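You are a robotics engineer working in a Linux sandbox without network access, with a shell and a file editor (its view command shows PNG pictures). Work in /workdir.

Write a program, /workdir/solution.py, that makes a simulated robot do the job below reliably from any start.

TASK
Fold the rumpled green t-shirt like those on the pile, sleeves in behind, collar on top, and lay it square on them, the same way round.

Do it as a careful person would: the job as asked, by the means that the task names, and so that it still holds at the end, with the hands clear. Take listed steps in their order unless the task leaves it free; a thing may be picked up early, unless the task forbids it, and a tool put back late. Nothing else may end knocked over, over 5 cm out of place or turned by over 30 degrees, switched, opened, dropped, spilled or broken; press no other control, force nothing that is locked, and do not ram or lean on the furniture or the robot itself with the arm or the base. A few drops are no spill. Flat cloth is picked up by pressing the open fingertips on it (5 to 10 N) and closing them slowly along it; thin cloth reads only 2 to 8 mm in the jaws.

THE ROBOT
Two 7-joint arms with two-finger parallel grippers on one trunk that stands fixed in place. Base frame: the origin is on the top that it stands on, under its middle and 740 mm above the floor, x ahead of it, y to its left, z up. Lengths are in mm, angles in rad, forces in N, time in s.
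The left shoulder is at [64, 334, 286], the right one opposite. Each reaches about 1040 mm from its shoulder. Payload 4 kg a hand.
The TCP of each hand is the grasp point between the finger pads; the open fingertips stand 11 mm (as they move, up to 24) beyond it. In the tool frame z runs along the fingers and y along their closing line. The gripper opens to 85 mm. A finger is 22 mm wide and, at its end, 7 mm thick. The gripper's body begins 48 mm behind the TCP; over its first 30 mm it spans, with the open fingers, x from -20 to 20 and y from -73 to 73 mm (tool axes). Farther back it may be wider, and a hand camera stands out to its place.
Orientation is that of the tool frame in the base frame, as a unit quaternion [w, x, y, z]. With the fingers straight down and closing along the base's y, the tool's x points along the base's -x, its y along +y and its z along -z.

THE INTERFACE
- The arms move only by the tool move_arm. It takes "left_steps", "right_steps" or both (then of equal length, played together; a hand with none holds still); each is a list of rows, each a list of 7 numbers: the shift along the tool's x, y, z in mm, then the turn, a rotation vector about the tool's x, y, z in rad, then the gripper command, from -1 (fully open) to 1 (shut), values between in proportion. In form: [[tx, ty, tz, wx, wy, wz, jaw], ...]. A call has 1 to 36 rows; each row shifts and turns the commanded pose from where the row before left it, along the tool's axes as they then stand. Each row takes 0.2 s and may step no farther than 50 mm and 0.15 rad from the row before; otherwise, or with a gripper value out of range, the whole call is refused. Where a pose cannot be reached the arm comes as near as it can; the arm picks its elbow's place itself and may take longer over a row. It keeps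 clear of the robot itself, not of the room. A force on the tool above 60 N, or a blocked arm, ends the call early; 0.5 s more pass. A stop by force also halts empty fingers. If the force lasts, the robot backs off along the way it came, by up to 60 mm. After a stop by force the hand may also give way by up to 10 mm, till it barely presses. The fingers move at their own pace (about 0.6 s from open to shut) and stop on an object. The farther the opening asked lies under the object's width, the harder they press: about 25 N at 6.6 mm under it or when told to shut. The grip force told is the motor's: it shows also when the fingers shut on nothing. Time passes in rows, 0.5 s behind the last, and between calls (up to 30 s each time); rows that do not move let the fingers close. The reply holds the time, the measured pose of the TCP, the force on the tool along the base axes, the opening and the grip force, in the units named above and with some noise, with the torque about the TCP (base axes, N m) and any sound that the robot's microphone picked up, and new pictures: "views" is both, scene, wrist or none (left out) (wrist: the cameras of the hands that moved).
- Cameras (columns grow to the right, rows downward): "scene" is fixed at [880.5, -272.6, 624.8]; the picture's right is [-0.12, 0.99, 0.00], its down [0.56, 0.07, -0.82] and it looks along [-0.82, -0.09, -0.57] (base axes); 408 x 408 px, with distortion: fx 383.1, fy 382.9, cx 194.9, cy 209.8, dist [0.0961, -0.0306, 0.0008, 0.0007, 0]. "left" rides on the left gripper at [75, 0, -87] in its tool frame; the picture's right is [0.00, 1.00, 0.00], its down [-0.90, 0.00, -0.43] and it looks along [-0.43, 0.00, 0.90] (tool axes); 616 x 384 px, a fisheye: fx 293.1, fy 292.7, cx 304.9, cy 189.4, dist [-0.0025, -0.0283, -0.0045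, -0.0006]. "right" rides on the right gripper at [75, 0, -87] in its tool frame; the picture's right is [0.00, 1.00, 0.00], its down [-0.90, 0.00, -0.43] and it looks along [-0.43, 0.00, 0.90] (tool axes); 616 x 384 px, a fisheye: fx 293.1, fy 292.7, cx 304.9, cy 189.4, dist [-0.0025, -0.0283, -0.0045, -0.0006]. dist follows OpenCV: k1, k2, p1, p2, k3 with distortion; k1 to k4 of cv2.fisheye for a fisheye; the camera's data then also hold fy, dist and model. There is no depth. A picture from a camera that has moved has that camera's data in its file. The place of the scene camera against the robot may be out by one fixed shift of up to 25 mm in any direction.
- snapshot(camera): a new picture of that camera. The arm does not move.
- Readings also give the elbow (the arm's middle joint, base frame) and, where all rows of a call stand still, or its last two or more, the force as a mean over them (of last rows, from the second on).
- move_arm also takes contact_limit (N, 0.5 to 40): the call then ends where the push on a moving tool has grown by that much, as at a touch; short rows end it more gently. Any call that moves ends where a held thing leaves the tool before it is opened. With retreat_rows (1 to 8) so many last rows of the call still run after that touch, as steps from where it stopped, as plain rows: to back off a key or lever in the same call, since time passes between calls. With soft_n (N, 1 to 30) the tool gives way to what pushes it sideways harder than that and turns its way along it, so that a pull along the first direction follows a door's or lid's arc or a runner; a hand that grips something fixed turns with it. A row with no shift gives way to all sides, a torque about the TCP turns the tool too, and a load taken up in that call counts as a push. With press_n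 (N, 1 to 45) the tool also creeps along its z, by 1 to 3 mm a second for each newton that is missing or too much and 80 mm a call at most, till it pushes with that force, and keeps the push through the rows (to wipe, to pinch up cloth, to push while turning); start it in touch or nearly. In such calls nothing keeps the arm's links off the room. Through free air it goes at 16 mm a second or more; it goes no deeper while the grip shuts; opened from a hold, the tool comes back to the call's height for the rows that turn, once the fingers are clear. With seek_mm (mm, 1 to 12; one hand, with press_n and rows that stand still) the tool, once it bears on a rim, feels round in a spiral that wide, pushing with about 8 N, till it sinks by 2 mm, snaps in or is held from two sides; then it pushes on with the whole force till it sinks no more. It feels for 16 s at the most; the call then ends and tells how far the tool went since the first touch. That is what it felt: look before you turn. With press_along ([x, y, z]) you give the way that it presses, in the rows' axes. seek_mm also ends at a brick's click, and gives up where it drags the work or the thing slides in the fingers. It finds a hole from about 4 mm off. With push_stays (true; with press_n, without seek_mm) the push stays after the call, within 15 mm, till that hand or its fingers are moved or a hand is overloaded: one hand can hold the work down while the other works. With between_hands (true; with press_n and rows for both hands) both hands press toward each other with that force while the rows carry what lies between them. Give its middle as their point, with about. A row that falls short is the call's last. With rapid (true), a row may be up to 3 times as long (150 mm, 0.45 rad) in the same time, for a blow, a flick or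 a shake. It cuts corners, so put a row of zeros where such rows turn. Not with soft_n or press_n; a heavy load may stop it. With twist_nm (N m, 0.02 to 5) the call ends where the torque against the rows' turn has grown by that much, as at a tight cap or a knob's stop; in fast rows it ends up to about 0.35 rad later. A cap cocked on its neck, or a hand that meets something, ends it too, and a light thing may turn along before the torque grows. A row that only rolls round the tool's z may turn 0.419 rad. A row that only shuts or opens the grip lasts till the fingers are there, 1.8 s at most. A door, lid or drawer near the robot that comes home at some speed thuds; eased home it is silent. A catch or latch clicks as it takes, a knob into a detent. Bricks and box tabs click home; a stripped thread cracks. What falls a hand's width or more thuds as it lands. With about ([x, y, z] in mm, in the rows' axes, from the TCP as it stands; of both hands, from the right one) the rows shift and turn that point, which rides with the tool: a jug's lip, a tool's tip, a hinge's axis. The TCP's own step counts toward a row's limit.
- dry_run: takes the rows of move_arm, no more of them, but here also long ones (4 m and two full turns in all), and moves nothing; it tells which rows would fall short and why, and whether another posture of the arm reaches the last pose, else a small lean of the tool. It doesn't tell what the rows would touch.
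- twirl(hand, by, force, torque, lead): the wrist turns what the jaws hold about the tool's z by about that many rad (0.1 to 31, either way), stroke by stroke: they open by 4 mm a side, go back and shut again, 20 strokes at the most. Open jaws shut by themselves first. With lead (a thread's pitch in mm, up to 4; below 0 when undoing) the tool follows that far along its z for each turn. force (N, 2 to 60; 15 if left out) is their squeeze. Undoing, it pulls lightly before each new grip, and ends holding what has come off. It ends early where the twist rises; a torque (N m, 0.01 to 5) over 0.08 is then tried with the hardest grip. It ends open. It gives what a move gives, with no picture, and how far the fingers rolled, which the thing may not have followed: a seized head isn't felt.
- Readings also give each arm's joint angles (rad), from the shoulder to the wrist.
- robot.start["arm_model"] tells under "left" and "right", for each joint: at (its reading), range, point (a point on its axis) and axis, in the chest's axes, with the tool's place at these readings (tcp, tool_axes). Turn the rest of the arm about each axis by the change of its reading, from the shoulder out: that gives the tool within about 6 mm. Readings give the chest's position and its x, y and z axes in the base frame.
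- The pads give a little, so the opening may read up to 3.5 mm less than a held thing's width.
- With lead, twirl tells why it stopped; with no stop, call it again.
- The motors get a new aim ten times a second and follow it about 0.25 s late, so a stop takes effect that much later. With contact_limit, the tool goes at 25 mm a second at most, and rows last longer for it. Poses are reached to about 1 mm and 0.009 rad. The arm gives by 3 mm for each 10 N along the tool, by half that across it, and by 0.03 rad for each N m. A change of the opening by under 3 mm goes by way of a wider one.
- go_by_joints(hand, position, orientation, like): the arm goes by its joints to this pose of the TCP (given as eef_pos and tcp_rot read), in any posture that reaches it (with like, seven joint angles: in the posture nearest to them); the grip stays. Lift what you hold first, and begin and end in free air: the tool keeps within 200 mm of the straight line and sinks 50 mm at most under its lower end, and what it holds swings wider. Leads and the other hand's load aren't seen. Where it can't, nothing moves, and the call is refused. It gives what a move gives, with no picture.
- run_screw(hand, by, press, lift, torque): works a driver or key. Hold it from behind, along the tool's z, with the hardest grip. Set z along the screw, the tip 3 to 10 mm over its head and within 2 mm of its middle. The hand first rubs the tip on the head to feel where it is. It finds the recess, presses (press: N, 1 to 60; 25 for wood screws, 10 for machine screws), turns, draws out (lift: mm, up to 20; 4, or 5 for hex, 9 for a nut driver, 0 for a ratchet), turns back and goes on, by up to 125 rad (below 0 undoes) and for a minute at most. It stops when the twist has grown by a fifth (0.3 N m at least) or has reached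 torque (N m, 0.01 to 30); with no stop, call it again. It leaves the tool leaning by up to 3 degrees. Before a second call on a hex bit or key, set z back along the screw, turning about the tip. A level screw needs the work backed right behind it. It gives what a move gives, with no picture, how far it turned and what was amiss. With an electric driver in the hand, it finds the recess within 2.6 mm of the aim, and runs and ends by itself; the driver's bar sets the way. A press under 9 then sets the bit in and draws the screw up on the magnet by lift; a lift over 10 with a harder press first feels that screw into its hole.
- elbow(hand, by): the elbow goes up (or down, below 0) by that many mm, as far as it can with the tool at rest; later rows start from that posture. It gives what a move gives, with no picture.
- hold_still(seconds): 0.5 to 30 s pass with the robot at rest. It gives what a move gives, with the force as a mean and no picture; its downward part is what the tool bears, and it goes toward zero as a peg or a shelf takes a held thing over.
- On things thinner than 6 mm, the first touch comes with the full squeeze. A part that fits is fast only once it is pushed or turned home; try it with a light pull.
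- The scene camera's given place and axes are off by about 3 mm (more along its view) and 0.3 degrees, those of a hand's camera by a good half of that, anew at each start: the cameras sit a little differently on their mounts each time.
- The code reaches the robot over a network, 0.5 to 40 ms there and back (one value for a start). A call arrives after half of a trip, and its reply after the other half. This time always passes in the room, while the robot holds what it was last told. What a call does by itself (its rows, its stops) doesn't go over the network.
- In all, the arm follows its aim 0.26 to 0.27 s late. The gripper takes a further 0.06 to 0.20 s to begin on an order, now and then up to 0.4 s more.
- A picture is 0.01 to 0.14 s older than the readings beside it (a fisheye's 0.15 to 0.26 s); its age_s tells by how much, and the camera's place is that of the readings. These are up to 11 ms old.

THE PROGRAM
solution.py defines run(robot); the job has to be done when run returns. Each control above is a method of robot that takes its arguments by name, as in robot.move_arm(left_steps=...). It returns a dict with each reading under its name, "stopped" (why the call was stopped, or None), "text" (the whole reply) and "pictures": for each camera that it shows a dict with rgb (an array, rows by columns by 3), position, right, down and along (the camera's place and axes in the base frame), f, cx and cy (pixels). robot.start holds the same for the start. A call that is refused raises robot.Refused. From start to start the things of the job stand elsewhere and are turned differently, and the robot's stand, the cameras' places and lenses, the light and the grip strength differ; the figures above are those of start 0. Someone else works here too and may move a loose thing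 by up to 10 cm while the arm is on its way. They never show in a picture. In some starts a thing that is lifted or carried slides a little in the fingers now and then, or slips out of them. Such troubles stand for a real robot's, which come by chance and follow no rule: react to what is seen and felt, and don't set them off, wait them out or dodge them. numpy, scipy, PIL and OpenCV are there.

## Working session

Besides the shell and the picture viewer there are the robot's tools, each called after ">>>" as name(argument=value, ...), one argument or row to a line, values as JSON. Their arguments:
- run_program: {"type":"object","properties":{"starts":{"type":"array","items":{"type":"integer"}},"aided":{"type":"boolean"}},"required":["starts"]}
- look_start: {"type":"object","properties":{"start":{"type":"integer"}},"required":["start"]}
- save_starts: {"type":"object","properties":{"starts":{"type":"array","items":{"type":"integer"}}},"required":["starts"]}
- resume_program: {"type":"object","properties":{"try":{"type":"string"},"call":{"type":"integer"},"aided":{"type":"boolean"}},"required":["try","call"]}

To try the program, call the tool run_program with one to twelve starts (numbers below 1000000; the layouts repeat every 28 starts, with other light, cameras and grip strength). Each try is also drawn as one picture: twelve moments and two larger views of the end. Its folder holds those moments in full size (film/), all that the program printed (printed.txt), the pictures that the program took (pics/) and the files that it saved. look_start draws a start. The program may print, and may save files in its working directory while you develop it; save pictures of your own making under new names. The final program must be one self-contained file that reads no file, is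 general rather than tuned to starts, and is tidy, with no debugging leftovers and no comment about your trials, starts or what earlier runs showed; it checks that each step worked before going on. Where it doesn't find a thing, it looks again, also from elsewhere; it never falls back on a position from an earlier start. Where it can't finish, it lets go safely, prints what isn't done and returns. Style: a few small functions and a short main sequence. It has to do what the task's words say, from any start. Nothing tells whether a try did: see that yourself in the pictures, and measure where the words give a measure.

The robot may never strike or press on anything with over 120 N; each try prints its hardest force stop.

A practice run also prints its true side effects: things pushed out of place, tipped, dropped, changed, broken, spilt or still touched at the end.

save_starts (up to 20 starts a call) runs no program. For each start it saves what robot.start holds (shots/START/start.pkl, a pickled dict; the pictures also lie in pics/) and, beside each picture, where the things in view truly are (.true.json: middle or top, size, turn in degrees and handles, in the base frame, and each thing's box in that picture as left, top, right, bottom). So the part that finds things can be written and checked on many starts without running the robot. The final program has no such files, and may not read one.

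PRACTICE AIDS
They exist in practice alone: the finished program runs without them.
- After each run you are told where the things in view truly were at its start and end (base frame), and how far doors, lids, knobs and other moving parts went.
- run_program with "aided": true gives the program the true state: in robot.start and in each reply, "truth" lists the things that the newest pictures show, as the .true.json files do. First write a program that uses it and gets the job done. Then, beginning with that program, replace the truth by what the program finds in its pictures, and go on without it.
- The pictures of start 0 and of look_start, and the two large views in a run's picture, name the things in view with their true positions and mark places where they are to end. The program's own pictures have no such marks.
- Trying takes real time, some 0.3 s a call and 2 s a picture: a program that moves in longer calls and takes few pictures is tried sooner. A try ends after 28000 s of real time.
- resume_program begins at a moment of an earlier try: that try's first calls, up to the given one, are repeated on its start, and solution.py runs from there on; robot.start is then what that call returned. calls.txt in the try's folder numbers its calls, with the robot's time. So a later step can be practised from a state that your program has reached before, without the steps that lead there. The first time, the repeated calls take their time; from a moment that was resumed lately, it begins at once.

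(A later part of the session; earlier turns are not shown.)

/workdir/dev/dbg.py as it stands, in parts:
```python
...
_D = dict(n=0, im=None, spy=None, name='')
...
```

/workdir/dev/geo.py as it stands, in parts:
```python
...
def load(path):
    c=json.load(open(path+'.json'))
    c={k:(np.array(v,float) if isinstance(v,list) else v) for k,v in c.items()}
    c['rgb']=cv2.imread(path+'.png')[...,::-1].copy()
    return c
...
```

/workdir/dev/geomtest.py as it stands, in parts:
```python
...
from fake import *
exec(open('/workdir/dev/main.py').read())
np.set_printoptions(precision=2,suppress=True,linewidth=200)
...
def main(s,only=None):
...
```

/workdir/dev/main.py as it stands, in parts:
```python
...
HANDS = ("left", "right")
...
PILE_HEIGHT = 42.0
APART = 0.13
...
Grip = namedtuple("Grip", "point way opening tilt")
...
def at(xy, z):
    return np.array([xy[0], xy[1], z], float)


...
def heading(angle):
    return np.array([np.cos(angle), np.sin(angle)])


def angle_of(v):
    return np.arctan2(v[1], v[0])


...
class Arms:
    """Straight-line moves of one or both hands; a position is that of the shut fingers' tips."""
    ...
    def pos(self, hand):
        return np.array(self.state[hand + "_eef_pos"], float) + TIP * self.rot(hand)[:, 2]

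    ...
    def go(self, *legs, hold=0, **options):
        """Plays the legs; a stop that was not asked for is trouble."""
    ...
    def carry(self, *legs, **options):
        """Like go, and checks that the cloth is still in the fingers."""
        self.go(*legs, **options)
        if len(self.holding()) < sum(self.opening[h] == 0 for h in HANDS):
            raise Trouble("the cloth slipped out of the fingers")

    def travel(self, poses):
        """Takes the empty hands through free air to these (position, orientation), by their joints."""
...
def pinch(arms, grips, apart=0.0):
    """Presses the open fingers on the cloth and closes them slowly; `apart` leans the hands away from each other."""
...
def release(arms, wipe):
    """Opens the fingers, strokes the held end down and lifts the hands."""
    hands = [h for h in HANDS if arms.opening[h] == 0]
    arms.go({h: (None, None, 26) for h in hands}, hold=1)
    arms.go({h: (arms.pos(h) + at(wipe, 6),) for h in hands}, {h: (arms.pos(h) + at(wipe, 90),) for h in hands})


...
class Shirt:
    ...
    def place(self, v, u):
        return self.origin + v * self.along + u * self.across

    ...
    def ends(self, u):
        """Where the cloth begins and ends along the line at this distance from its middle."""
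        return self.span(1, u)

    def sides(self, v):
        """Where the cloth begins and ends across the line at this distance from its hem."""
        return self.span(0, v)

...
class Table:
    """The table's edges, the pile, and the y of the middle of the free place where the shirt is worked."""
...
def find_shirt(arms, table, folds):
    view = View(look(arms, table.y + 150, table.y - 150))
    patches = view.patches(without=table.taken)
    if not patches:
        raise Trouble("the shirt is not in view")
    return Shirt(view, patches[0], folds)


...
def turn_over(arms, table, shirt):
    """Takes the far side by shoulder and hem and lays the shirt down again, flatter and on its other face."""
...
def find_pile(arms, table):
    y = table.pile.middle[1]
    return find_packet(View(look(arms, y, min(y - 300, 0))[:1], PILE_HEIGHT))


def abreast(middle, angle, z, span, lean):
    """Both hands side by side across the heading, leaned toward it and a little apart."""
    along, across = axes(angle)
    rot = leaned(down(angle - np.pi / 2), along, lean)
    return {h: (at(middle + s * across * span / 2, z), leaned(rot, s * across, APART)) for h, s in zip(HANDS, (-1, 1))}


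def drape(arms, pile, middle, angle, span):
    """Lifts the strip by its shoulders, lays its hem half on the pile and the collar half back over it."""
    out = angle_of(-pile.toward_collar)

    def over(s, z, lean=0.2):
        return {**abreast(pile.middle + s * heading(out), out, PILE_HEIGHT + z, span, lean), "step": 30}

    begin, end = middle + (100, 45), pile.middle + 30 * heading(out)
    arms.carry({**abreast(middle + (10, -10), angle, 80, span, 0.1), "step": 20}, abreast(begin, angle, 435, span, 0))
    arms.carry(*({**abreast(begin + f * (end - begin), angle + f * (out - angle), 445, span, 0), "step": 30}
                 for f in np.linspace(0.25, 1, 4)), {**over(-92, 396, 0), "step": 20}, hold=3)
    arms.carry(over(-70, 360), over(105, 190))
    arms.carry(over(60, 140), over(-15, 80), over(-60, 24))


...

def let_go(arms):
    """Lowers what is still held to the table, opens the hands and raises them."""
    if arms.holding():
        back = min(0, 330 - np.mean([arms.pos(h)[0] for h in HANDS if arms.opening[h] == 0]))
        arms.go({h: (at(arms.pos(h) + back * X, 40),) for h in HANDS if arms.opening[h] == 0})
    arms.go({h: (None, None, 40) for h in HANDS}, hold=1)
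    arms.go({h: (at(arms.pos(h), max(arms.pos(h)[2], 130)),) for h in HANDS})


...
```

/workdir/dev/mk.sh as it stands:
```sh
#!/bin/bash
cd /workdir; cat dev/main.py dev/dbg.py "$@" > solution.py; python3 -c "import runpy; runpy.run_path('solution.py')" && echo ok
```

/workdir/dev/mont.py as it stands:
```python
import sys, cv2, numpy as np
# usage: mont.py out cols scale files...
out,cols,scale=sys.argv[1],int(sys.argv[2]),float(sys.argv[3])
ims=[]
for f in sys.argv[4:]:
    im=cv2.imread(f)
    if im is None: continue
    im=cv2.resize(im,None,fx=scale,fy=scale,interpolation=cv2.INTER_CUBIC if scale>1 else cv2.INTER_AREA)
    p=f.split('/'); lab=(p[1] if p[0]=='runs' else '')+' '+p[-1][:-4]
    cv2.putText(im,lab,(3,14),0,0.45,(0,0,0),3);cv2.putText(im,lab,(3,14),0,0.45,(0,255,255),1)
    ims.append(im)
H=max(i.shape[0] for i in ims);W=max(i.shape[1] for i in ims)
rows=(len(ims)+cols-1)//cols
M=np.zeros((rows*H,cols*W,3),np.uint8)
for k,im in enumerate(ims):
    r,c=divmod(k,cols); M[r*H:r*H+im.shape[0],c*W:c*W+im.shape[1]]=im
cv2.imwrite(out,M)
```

View /tmp/m.png

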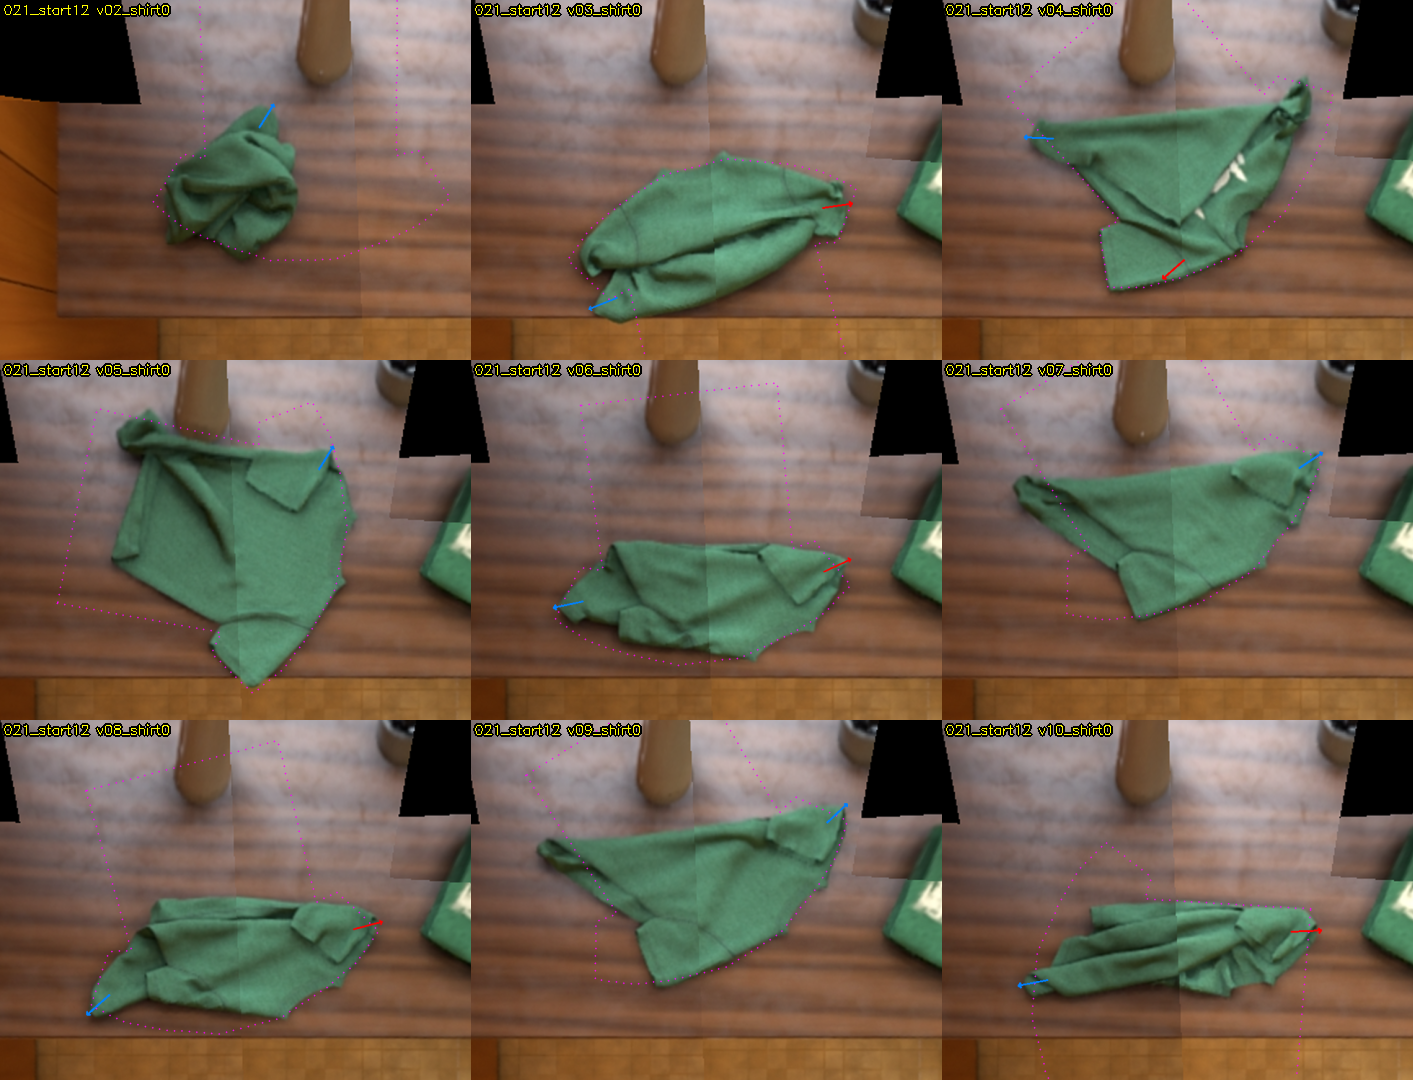

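View /tmp/m1.png

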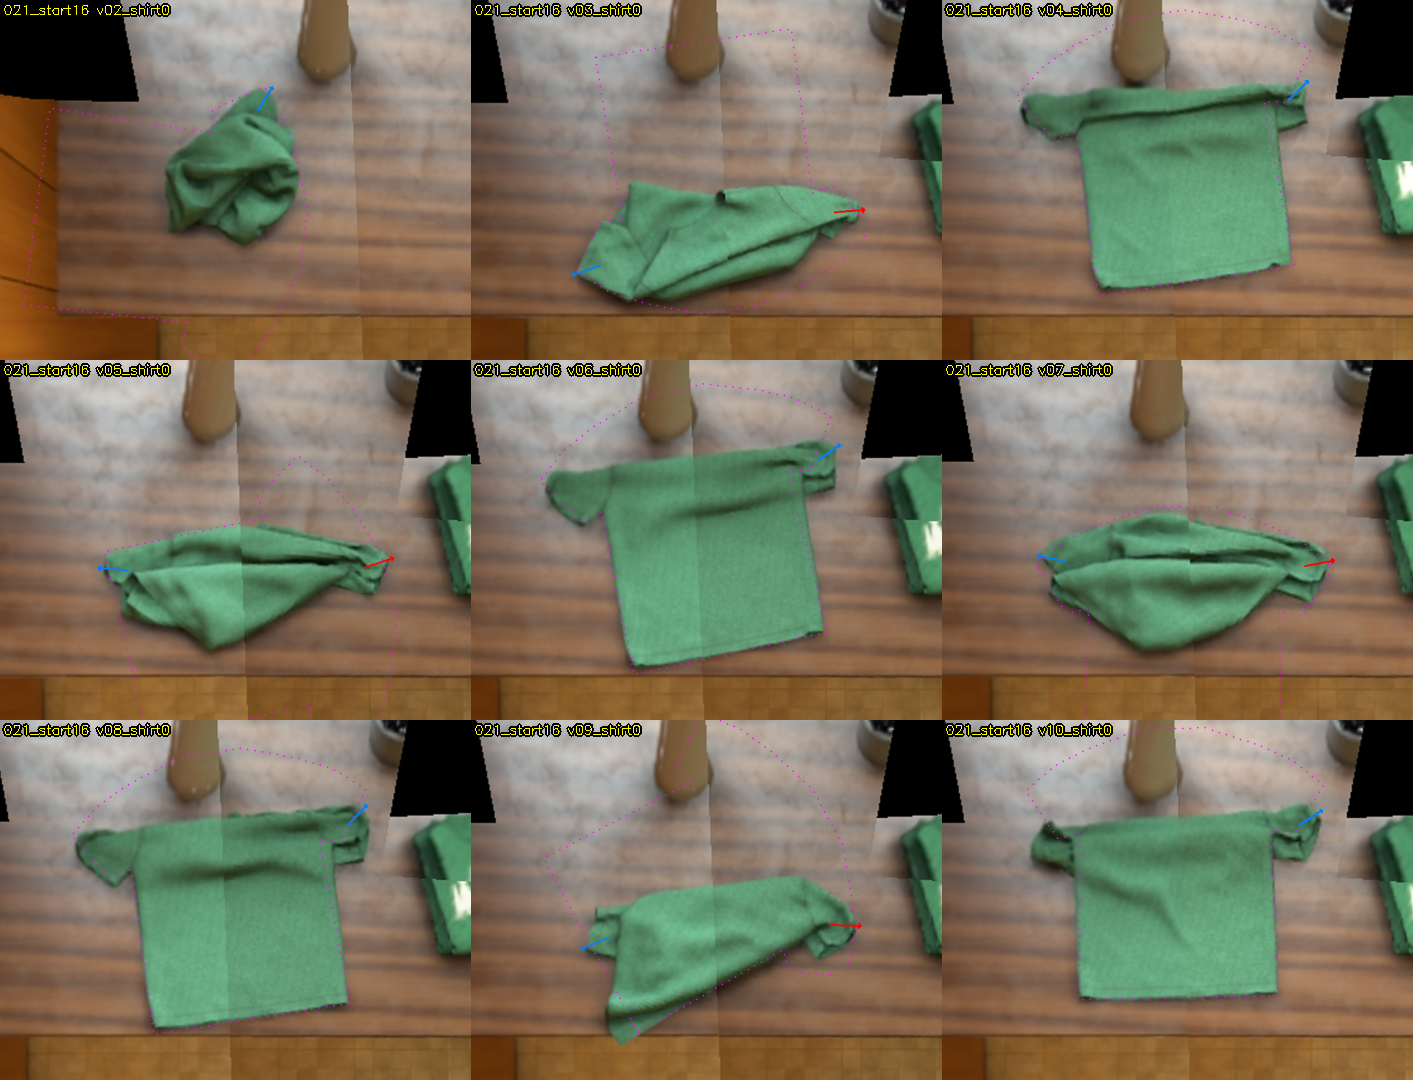

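```bash
cd /workdir
python3 - <<'EOF'
p='/workdir/dev/main.py'; s=open(p).read()
def sub(a,b,new):
    global s
    i=s.index(a); j=s.index(b,i); s=s[:i]+new+s[j:]
sub("def drape(","def let_go(",'''def over(pile, s, z, span, lean=0.0):
    """Both hands abreast over the pile, `s` from its middle away from the collar and `z` above it."""
    return abreast(pile.middle - s * pile.toward_collar, angle_of(-pile.toward_collar), PILE_HEIGHT + z, span, lean)


def drape(arms, pile, middle, angle, span):
    """Lifts the strip by its shoulders, lays its hem half on the pile and the collar half back over it."""
    out = angle_of(-pile.toward_collar)
    begin, end = middle + (100, 45), pile.middle + 30 * heading(out)
    arms.carry({**abreast(middle + (10, -10), angle, 80, span, 0.1), "step": 20}, abreast(begin, angle, 440, span, 0))
    arms.carry(*({**abreast(begin + f * (end - begin), angle + f * (out - angle), 455, span, 0), "step": 30}
                 for f in np.linspace(0.25, 1, 4)), {**over(pile, -62, 410, span), "step": 20}, hold=3)
    arms.carry(*({**over(pile, s, z, span), "step": 30} for s, z in ((-45, 385), (135, 205))))
    arms.carry(*({**over(pile, s, z, span), "step": 30} for s, z in ((80, 160), (-10, 90), (-58, 24))))


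def smooth_collar(arms, pile, span):
    """Holds the shirt down behind each shoulder with one finger, while the other strokes the shoulder flat."""
    arms.go({h: (pos, rot, 0) for h, (pos, rot) in over(pile, -30, 70, span, -0.05).items()}, over(pile, -30, 22, span, -0.05))
    spread = {h: (arms.pos(h) + at(38 * pile.toward_collar, -8), None, 76) for h in HANDS}
    arms.go({**{h: (None,) for h in HANDS}, "rows": 5}, {**spread, "rows": 10}, press_n=4)
    arms.go({h: (arms.pos(h) + 90 * Z,) for h in HANDS})


def lay_on_pile(arms, table, shirt):
    """Takes the folded strip by both shoulders and lays it, folded in half, on the pile."""
    pile = find_pile(arms, table)
    u, span = np.mean(shirt.sides(380)), 146
    spots = {h: shirt.place(shirt.ends(u + s * span / 2)[1] - 33, u + s * span / 2) for h, s in zip(HANDS, (-1, 1))}
    pinch(arms, {h: Grip(spots[h], shirt.along, 46, 0.14) for h in HANDS}, APART)
    drape(arms, pile, np.mean(list(spots.values()), axis=0), shirt.angle, span - 3)
    release(arms, 40 * pile.toward_collar)
    smooth_collar(arms, pile, span - 10)


''')
open(p,'w').write(s)
EOF
cat > dev/r1.py <<'EOF'


import json as _json
def _load(path):
    c = _json.load(open(path + '.json'))
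    c = {k: (np.array(v, float) if isinstance(v, list) else v) for k, v in c.items()}
    c['rgb'] = cv2.imread(path + '.png')[..., ::-1].copy()
    return c
def _table(run):
    n = sorted(f for f in _os.listdir('/workdir/runs/%s/pics' % run) if f.endswith('_left.png'))[1][:3]
    return Table([_load('/workdir/runs/%s/pics/%s_%s' % (run, n, h)) for h in HANDS])
_smooth = smooth_collar
def smooth_collar(arms, pile, span):
    find_pile(arms, _D['table'])
    arms.travel(over(pile, -30, 130, span))
    _smooth(arms, pile, span)
def _run(robot):
    arms = Arms(robot); table = _D['table'] = _table('021_start13')
    shirt = find_shirt(arms, table, 2); _D['step'] = 'lay_on_pile'
    lay_on_pile(arms, table, shirt)
    find_pile(arms, table)
EOF
dev/mk.sh dev/r1.py
```

```text
ok
```

>>> resume_program(
  try="021_start13",
  call=99,
)

```text
start 13: the program ran to its end; ended at 389 s after 27 calls; force stops 0; side effects: none; picture: runs/022_start13/film.png
truly, at the start (base frame, mm): green t-shirt middle [269.0, -294.0, 26.0]; folded green t-shirt middle [253.0, 136.0, 31.0], turned 87.0 degrees; folded green t-shirt middle [243.0, 136.0, 10.0], turned 84.0 degrees
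truly, at the end (base frame, mm): green t-shirt middle [268.0, 128.0, 53.0]; folded green t-shirt middle [253.0, 136.0, 31.0], turned 87.0 degrees
[call 0] v01_pile.png pile [264.2 132.1] out -3.5 [202.1 215.7]
[call 3 t305] v02_shirt2.png area 74868 miss 4.5 side 3.4 hem 5.4 angle 93 origin [ 247.1 -491.7] face_up False print 0
[call 6] v03_pile.png pile [264.1 137.8] out -2.2 [178.2 216.8]
   pinch [call 10] left [ 154.7 -109.1] w6.4 right [300.3 -96.7] w2.0
[call 19] v04_pile.png pile [259.9 124.9] out 2.6 [233.6 216. ]
[call 27] v05_pile.png pile [254.7 124. ] out 2.5 [243.2 217.9]
```

```bash
cd /workdir; ls runs/022_start13/pics/*scene.png; cut -c1-200 runs/022_start13/moves.txt | sed 's/ q\[[^]]*\] e\[[^]]*\]//g' | sed -n '9,27p'; python3 dev/mont.py /tmp/m.png 4 0.6 $(for f in $(ls runs/022_start13/pics/*scene.png | tail -n +2); do n=${f%_scene.png}; echo ${n}_left.png ${n}_right.png; done); python3 dev/mont.py /tmp/m1.png 2 1 runs/022_start13/v0[2345]*.png
```

```text
runs/022_start13/pics/142_scene.png
runs/022_start13/pics/143_scene.png
runs/022_start13/pics/144_scene.png
runs/022_start13/pics/145_scene.png
runs/022_start13/pics/146_scene.png
runs/022_start13/pics/147_scene.png
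runs/022_start13/pics/148_scene.png
runs/022_start13/pics/149_scene.png
runs/022_start13/pics/156_scene.png
runs/022_start13/pics/157_scene.png
runs/022_start13/pics/158_scene.png
9 move_ 3 rt8 t320.1  l [155 -82  33] w46.0 F[-0.4  0.   0.2] r [302 -71  33] w45.8 F[ 0.9  1.  -0.4] q[ 0.8  0.7 -0.   2.   0.   0.7 -0.8] e[ 246 
10 move_ 13 rt34 t323.2  l [ 158 -107   27] w6.4 F[0.7 1.3 7.9] r [303 -94  28] w2.0 F[-0.3  1.1  5.4] q[ 0.8  0.7 -0.   2.   0.   0.6 -0.8] e[ 251
11 move_ 13 rt37 t326.4  l [253 -59 464] w3.6 F[ 0.2 -0.2 -0.6] r [397 -57 461] w1.5 F[ 0.1 -0.3 -2.1] q[ 0.6  0.3 -0.   0.9 -0.1  1.9 -0.6] e[ 180
12 move_ 20 rt48 t331.1  l [206 214 473] w3.6 F[ 0.3 -0.4  0.3] r [203  66 476] w1.5 F[-0.2  0.3  0. ] q[ 1.3  0.2  0.1  1.1 -0.1  1.7 -2.8] e[  90
13 move_ 10 rt30 t333.7  l [398 205 271] w3.6 F[ 0.1 -0.1 -0.2] r [397  59 270] w1.5 F[ 0.2 -0.2  0. ] q[ 0.9  0.4  0.2  1.4 -0.2  1.2 -2.3] e[ 176
14 move_ 10 rt40 t336.4  l [218 213  89] w3.6 F[ 0.5 -0.2  2.2] r [203  61  91] w1.5 F[ 0.7 -0.5  0. ] q[ 1.3  0.5  0.1  2.  -0.2  0.5 -2.6] e[ 122
15 move_ 2 rt29 t338.0  l [217 213  88] w26.3 F[-0.8  0.3 -0.3] r [203  61  91] w25.5 F[0.6 0.1 0.4] q[ 1.3  0.5  0.1  2.  -0.2  0.5 -2.6] e[ 126 -
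16 move_ 3 rt20 t339.7  l [177 215 178] w26.3 F[-0.3  0.2 -0.2] r [162  63 180] w25.5 F[-0.3 -0.2 -0.4] q[ 1.4  0.3  0.2  2.  -0.1  0.8 -2.8] e[  8
17 go_by 0 rt7 t347.3  r [ 443 -167  424] w25.5 F[ 1.5  0.2 -0.3]
18 go_by 0 rt5 t352.9  l [443 132 424] w26.3 F[-0.2  0.8 -0.3]
19 move_ 2 rt4 t354.5  l [443 132 423] w85.1 F[-0.8  0.6  0.6] r [ 443 -167  424] w85.1 F[0.1 0.1 0.3] q[ 0.4  0.3  0.   1.1 -0.1  1.8 -0.4] e[ 192
20 go_by 0 rt4 t360.6  l [237 210 196] w85.1 F[0.5 0.4 0.2]
21 go_by 0 rt6 t367.9  r [231  68 196] w85.1 F[ 0.4  0.  -0.2]
22 move_ 4 rt10 t369.3  l [242 212  90] w0.3 F[ 0.1 -0.1  0. ] r [232  70  87] w0.3 F[-0.6  0.2  0.3] q[ 1.2  0.5  0.   2.  -0.1  0.5 -2.7] e[ 143 
23 move_ 15 rt62 t373.0  l [207 213  77] w76.8 F[1.6 0.4 1.2] r [196  73  68] w76.4 F[0.5 0.1 0.2] q[ 1.3  0.6  0.1  2.  -0.1  0.4 -2.8] e[ 124 -11
24 move_ 2 rt18 t374.1  l [202 212 166] w76.3 F[-0.1  0.2  0.1] r [192  77 158] w76.4 F[-0.3  0.4 -0.1] q[ 1.4  0.4  0.2  1.9 -0.1  0.7 -2.8] e[  9
25 go_by 0 rt11 t381.7  r [ 443 -168  424] w76.4 F[-0.5 -0.5  0.1]
26 go_by 0 rt6 t387.6  l [443 132 424] w76.3 F[ 1.2 -0.4 -0.3]
27 move_ 2 rt4 t388.7  l [443 132 424] w85.5 F[-0.5 -0.3  0.1] r [ 443 -168  424] w85.2 F[ 0.  -0.2 -0.6] q[ 0.4  0.3  0.   1.1 -0.   1.8 -0.4] e[ 
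```

View /tmp/m.png

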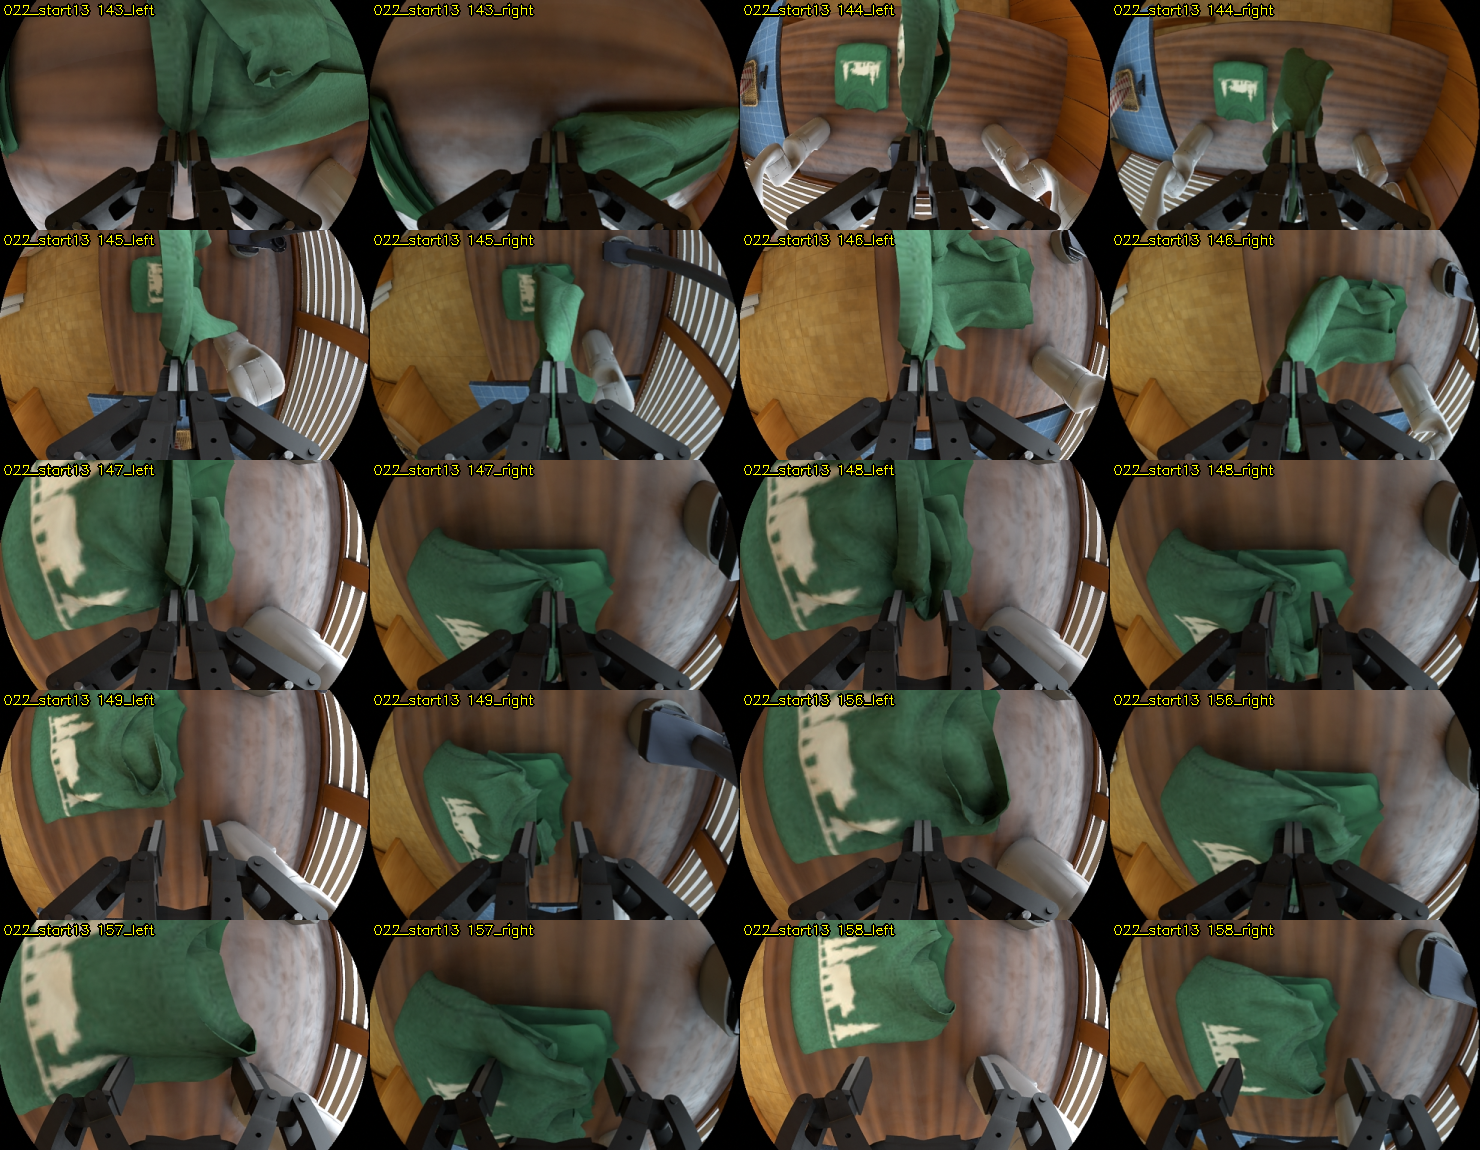

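View /tmp/m1.png

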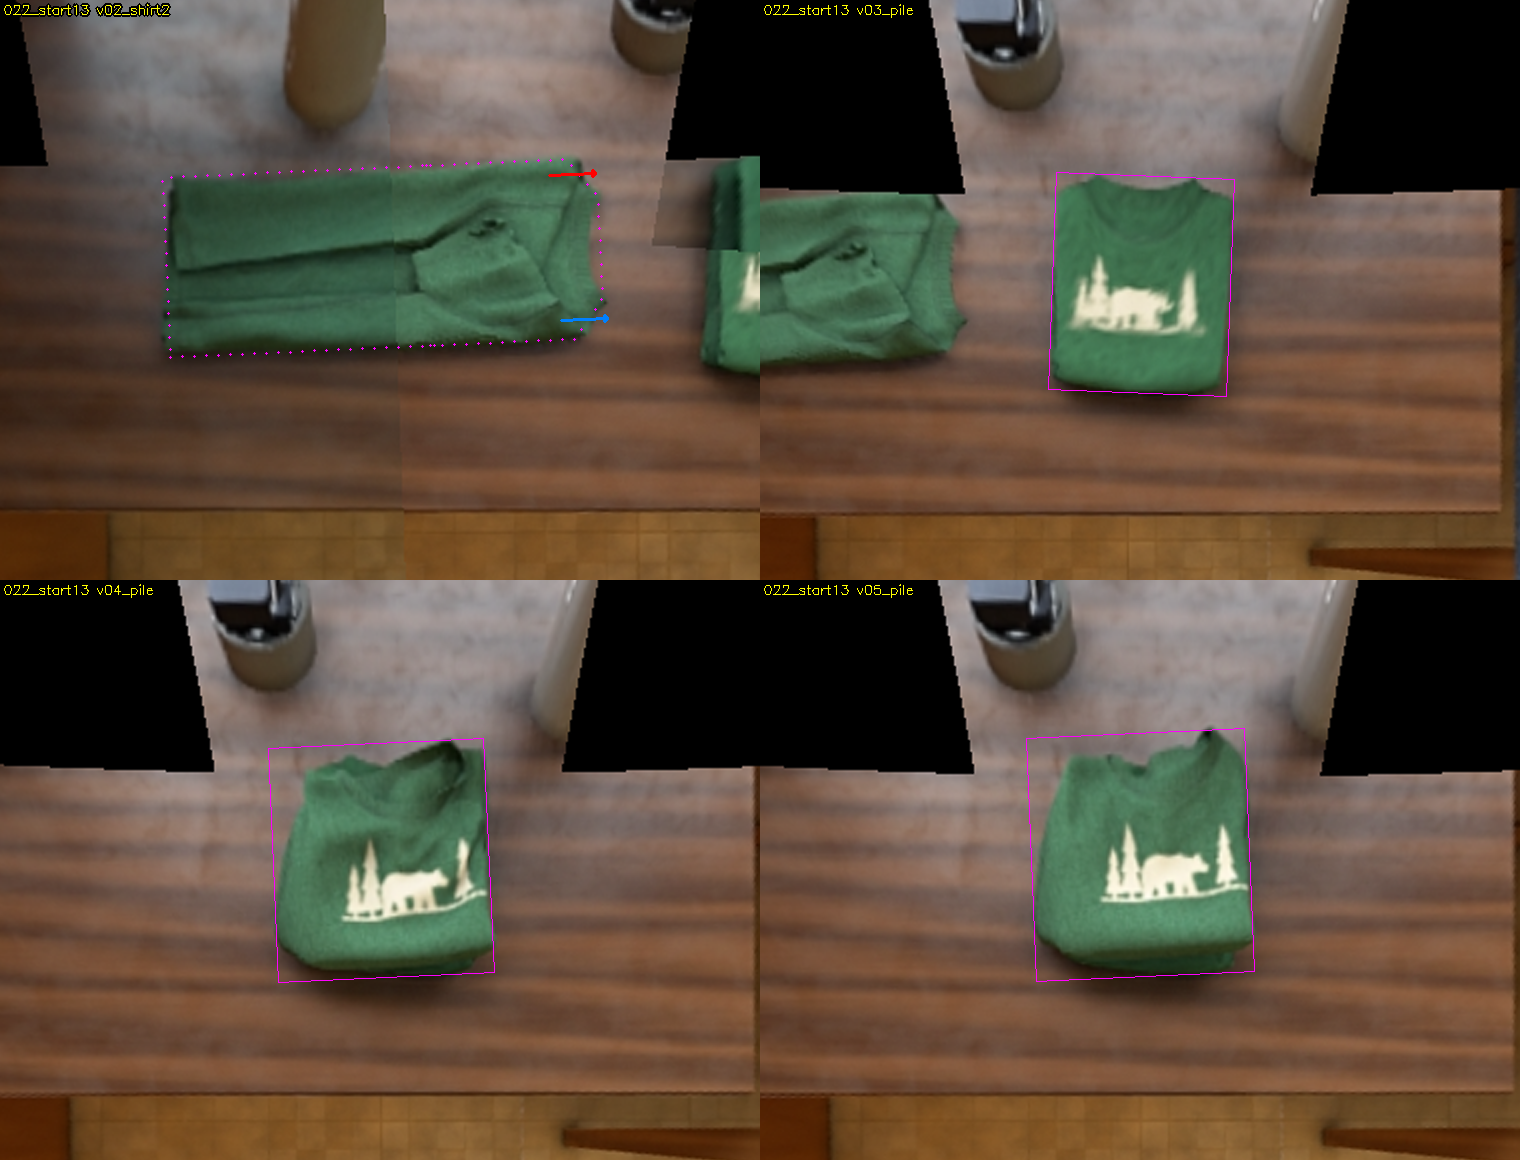

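```bash
cd /workdir; python3 - <<'EOF'
p='/workdir/dev/main.py'; s=open(p).read()
s=s.replace("[1] - 33, u + s * span / 2) for h, s in zip(HANDS, (-1, 1))}","[1] - 52, u + s * span / 2) for h, s in zip(HANDS, (-1, 1))}").replace("shirt.along, 46, 0.14)","shirt.along, 64, 0.14)")
s=s.replace("angle, 440, span, 0))","angle, 425, span, 0))").replace("(out - angle), 455,","(out - angle), 440,").replace("over(pile, -62, 410, span)","over(pile, -62, 394, span)")
s=s.replace("((-45, 385), (135, 205))","((-45, 368), (140, 190))").replace("((80, 160), (-10, 90), (-58, 24))","((80, 150), (0, 85), (-45, 24))")
s=s.replace("over(pile, -30, 70, span, -0.05).items()}, over(pile, -30, 22, span, -0.05))","over(pile, -15, 70, span, -0.05).items()}, over(pile, -15, 22, span, -0.05))")
s=s.replace("at(38 * pile.toward_collar, -8), None, 76)","at(41 * pile.toward_collar, -11), None, 82)")
open(p,'w').write(s)
EOF
dev/mk.sh dev/r1.py
```

```text
ok
```

>>> resume_program(
  try="021_start13",
  call=99,
)

```text
start 13: the program ran to its end; ended at 392 s after 27 calls; force stops 0; side effects: none; picture: runs/023_start13/film.png
truly, at the start (base frame, mm): green t-shirt middle [269.0, -294.0, 26.0]; folded green t-shirt middle [253.0, 136.0, 31.0], turned 87.0 degrees; folded green t-shirt middle [243.0, 136.0, 10.0], turned 84.0 degrees
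truly, at the end (base frame, mm): green t-shirt middle [269.0, 141.0, 55.0]; folded green t-shirt middle [253.0, 136.0, 31.0], turned 87.0 degrees
[call 0] v01_pile.png pile [264.2 132.1] out -3.5 [202.1 215.7]
[call 3 t305] v02_shirt2.png area 74876 miss 4.4 side 3.3 hem 4.8 angle 92 origin [ 246.1 -493.9] face_up False print 0
[call 6] v03_pile.png pile [264.4 137.4] out -2.9 [178.7 216.3]
   pinch [call 10] left [ 156.3 -126.2] w3.7 right [ 302.  -115.7] w6.4
[call 19] v04_pile.png pile [258.2 144. ] out -2.7 [191.  228.1]
[call 27] v05_pile.png pile [252.9 143.7] out -2.9 [192.2 239.1]
```

```bash
cd /workdir; R=$(ls -d runs/023*); cut -c1-260 $R/moves.txt | sed 's/ q\[[^]]*\] e\[[^]]*\]//g' | sed -n '9,24p'; python3 dev/mont.py /tmp/m.png 4 0.6 $(for f in $(ls $R/pics/*scene.png | tail -n +2); do n=${f%_scene.png}; echo ${n}_left.png ${n}_right.png; done); python3 dev/mont.py /tmp/m1.png 2 1 $R/v0[2345]*.png
```

```text
9 move_ 3 rt9 t320.3  l [156 -92  34] w64.2 F[0.  0.  0.6] r [303 -81  34] w64.2 F[ 0.  -0.5  0.5]
10 move_ 13 rt66 t324.0  l [ 159 -125   28] w3.7 F[0.6 0.4 6.5] r [ 303 -113   28] w6.4 F[0.2 1.8 5. ]
11 move_ 12 rt66 t327.8  l [256 -82 446] w3.7 F[0.  0.  0.3] r [401 -75 446] w6.4 F[ 0.1  0.7 -0.1]
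12 move_ 20 rt82 t333.1  l [206 216 461] w3.7 F[-0.3 -1.8 -0.2] r [201  65 460] w5.7 F[-0.2  1.5  0.5]
13 move_ 11 rt37 t335.9  l [404 202 254] w3.7 F[ 0.  -0.1  0.1] r [403  58 256] w5.7 F[0.2 0.3 0.1]
14 move_ 10 rt49 t338.7  l [230 214  91] w3.7 F[ 0.8 -2.   0.3] r [214  61  91] w5.7 F[ 0.5  1.7 -0.3]
15 move_ 2 rt28 t340.0  l [230 214  90] w25.8 F[-0.5  0.   0.3] r [214  61  91] w25.4 F[-0.6  0.3  0.7]
16 move_ 3 rt29 t342.1  l [190 216 180] w25.8 F[-0.1  0.4 -0.2] r [173  64 180] w25.4 F[ 0.3 -0.1 -0.9]
17 go_by 0 rt8 t349.8  r [ 443 -168  424] w25.4 F[ 0.1 -0.2  0.6]
18 go_by 0 rt5 t355.0  l [443 132 424] w25.8 F[0.2 0.  0.9]
19 move_ 2 rt4 t356.5  l [443 132 424] w84.6 F[-0.3 -0.5  0.4] r [ 443 -168  424] w85.2 F[-0.7  0.3 -0.2]
20 go_by 0 rt6 t362.7  l [238 210 196] w84.6 F[0.5 0.5 0.2]
21 go_by 0 rt7 t370.1  r [231  68 196] w85.2 F[-0.6  1.  -0.2]
22 move_ 4 rt9 t371.5  l [257 211  89] w0.1 F[1.  0.5 0.2] r [247  70  86] w0.0 F[-0.3 -0.5  0. ]
23 move_ 15 rt49 t375.1  l [219 212  74] w82.6 F[0.8 0.  2. ] r [206  74  65] w82.0 F[-0.5 -0.5 -0.2]
24 move_ 2 rt12 t376.8  l [217 212 163] w82.0 F[ 0.1 -0.1 -1. ] r [204  75 155] w82.0 F[-0.7 -0.5  0.4]
```

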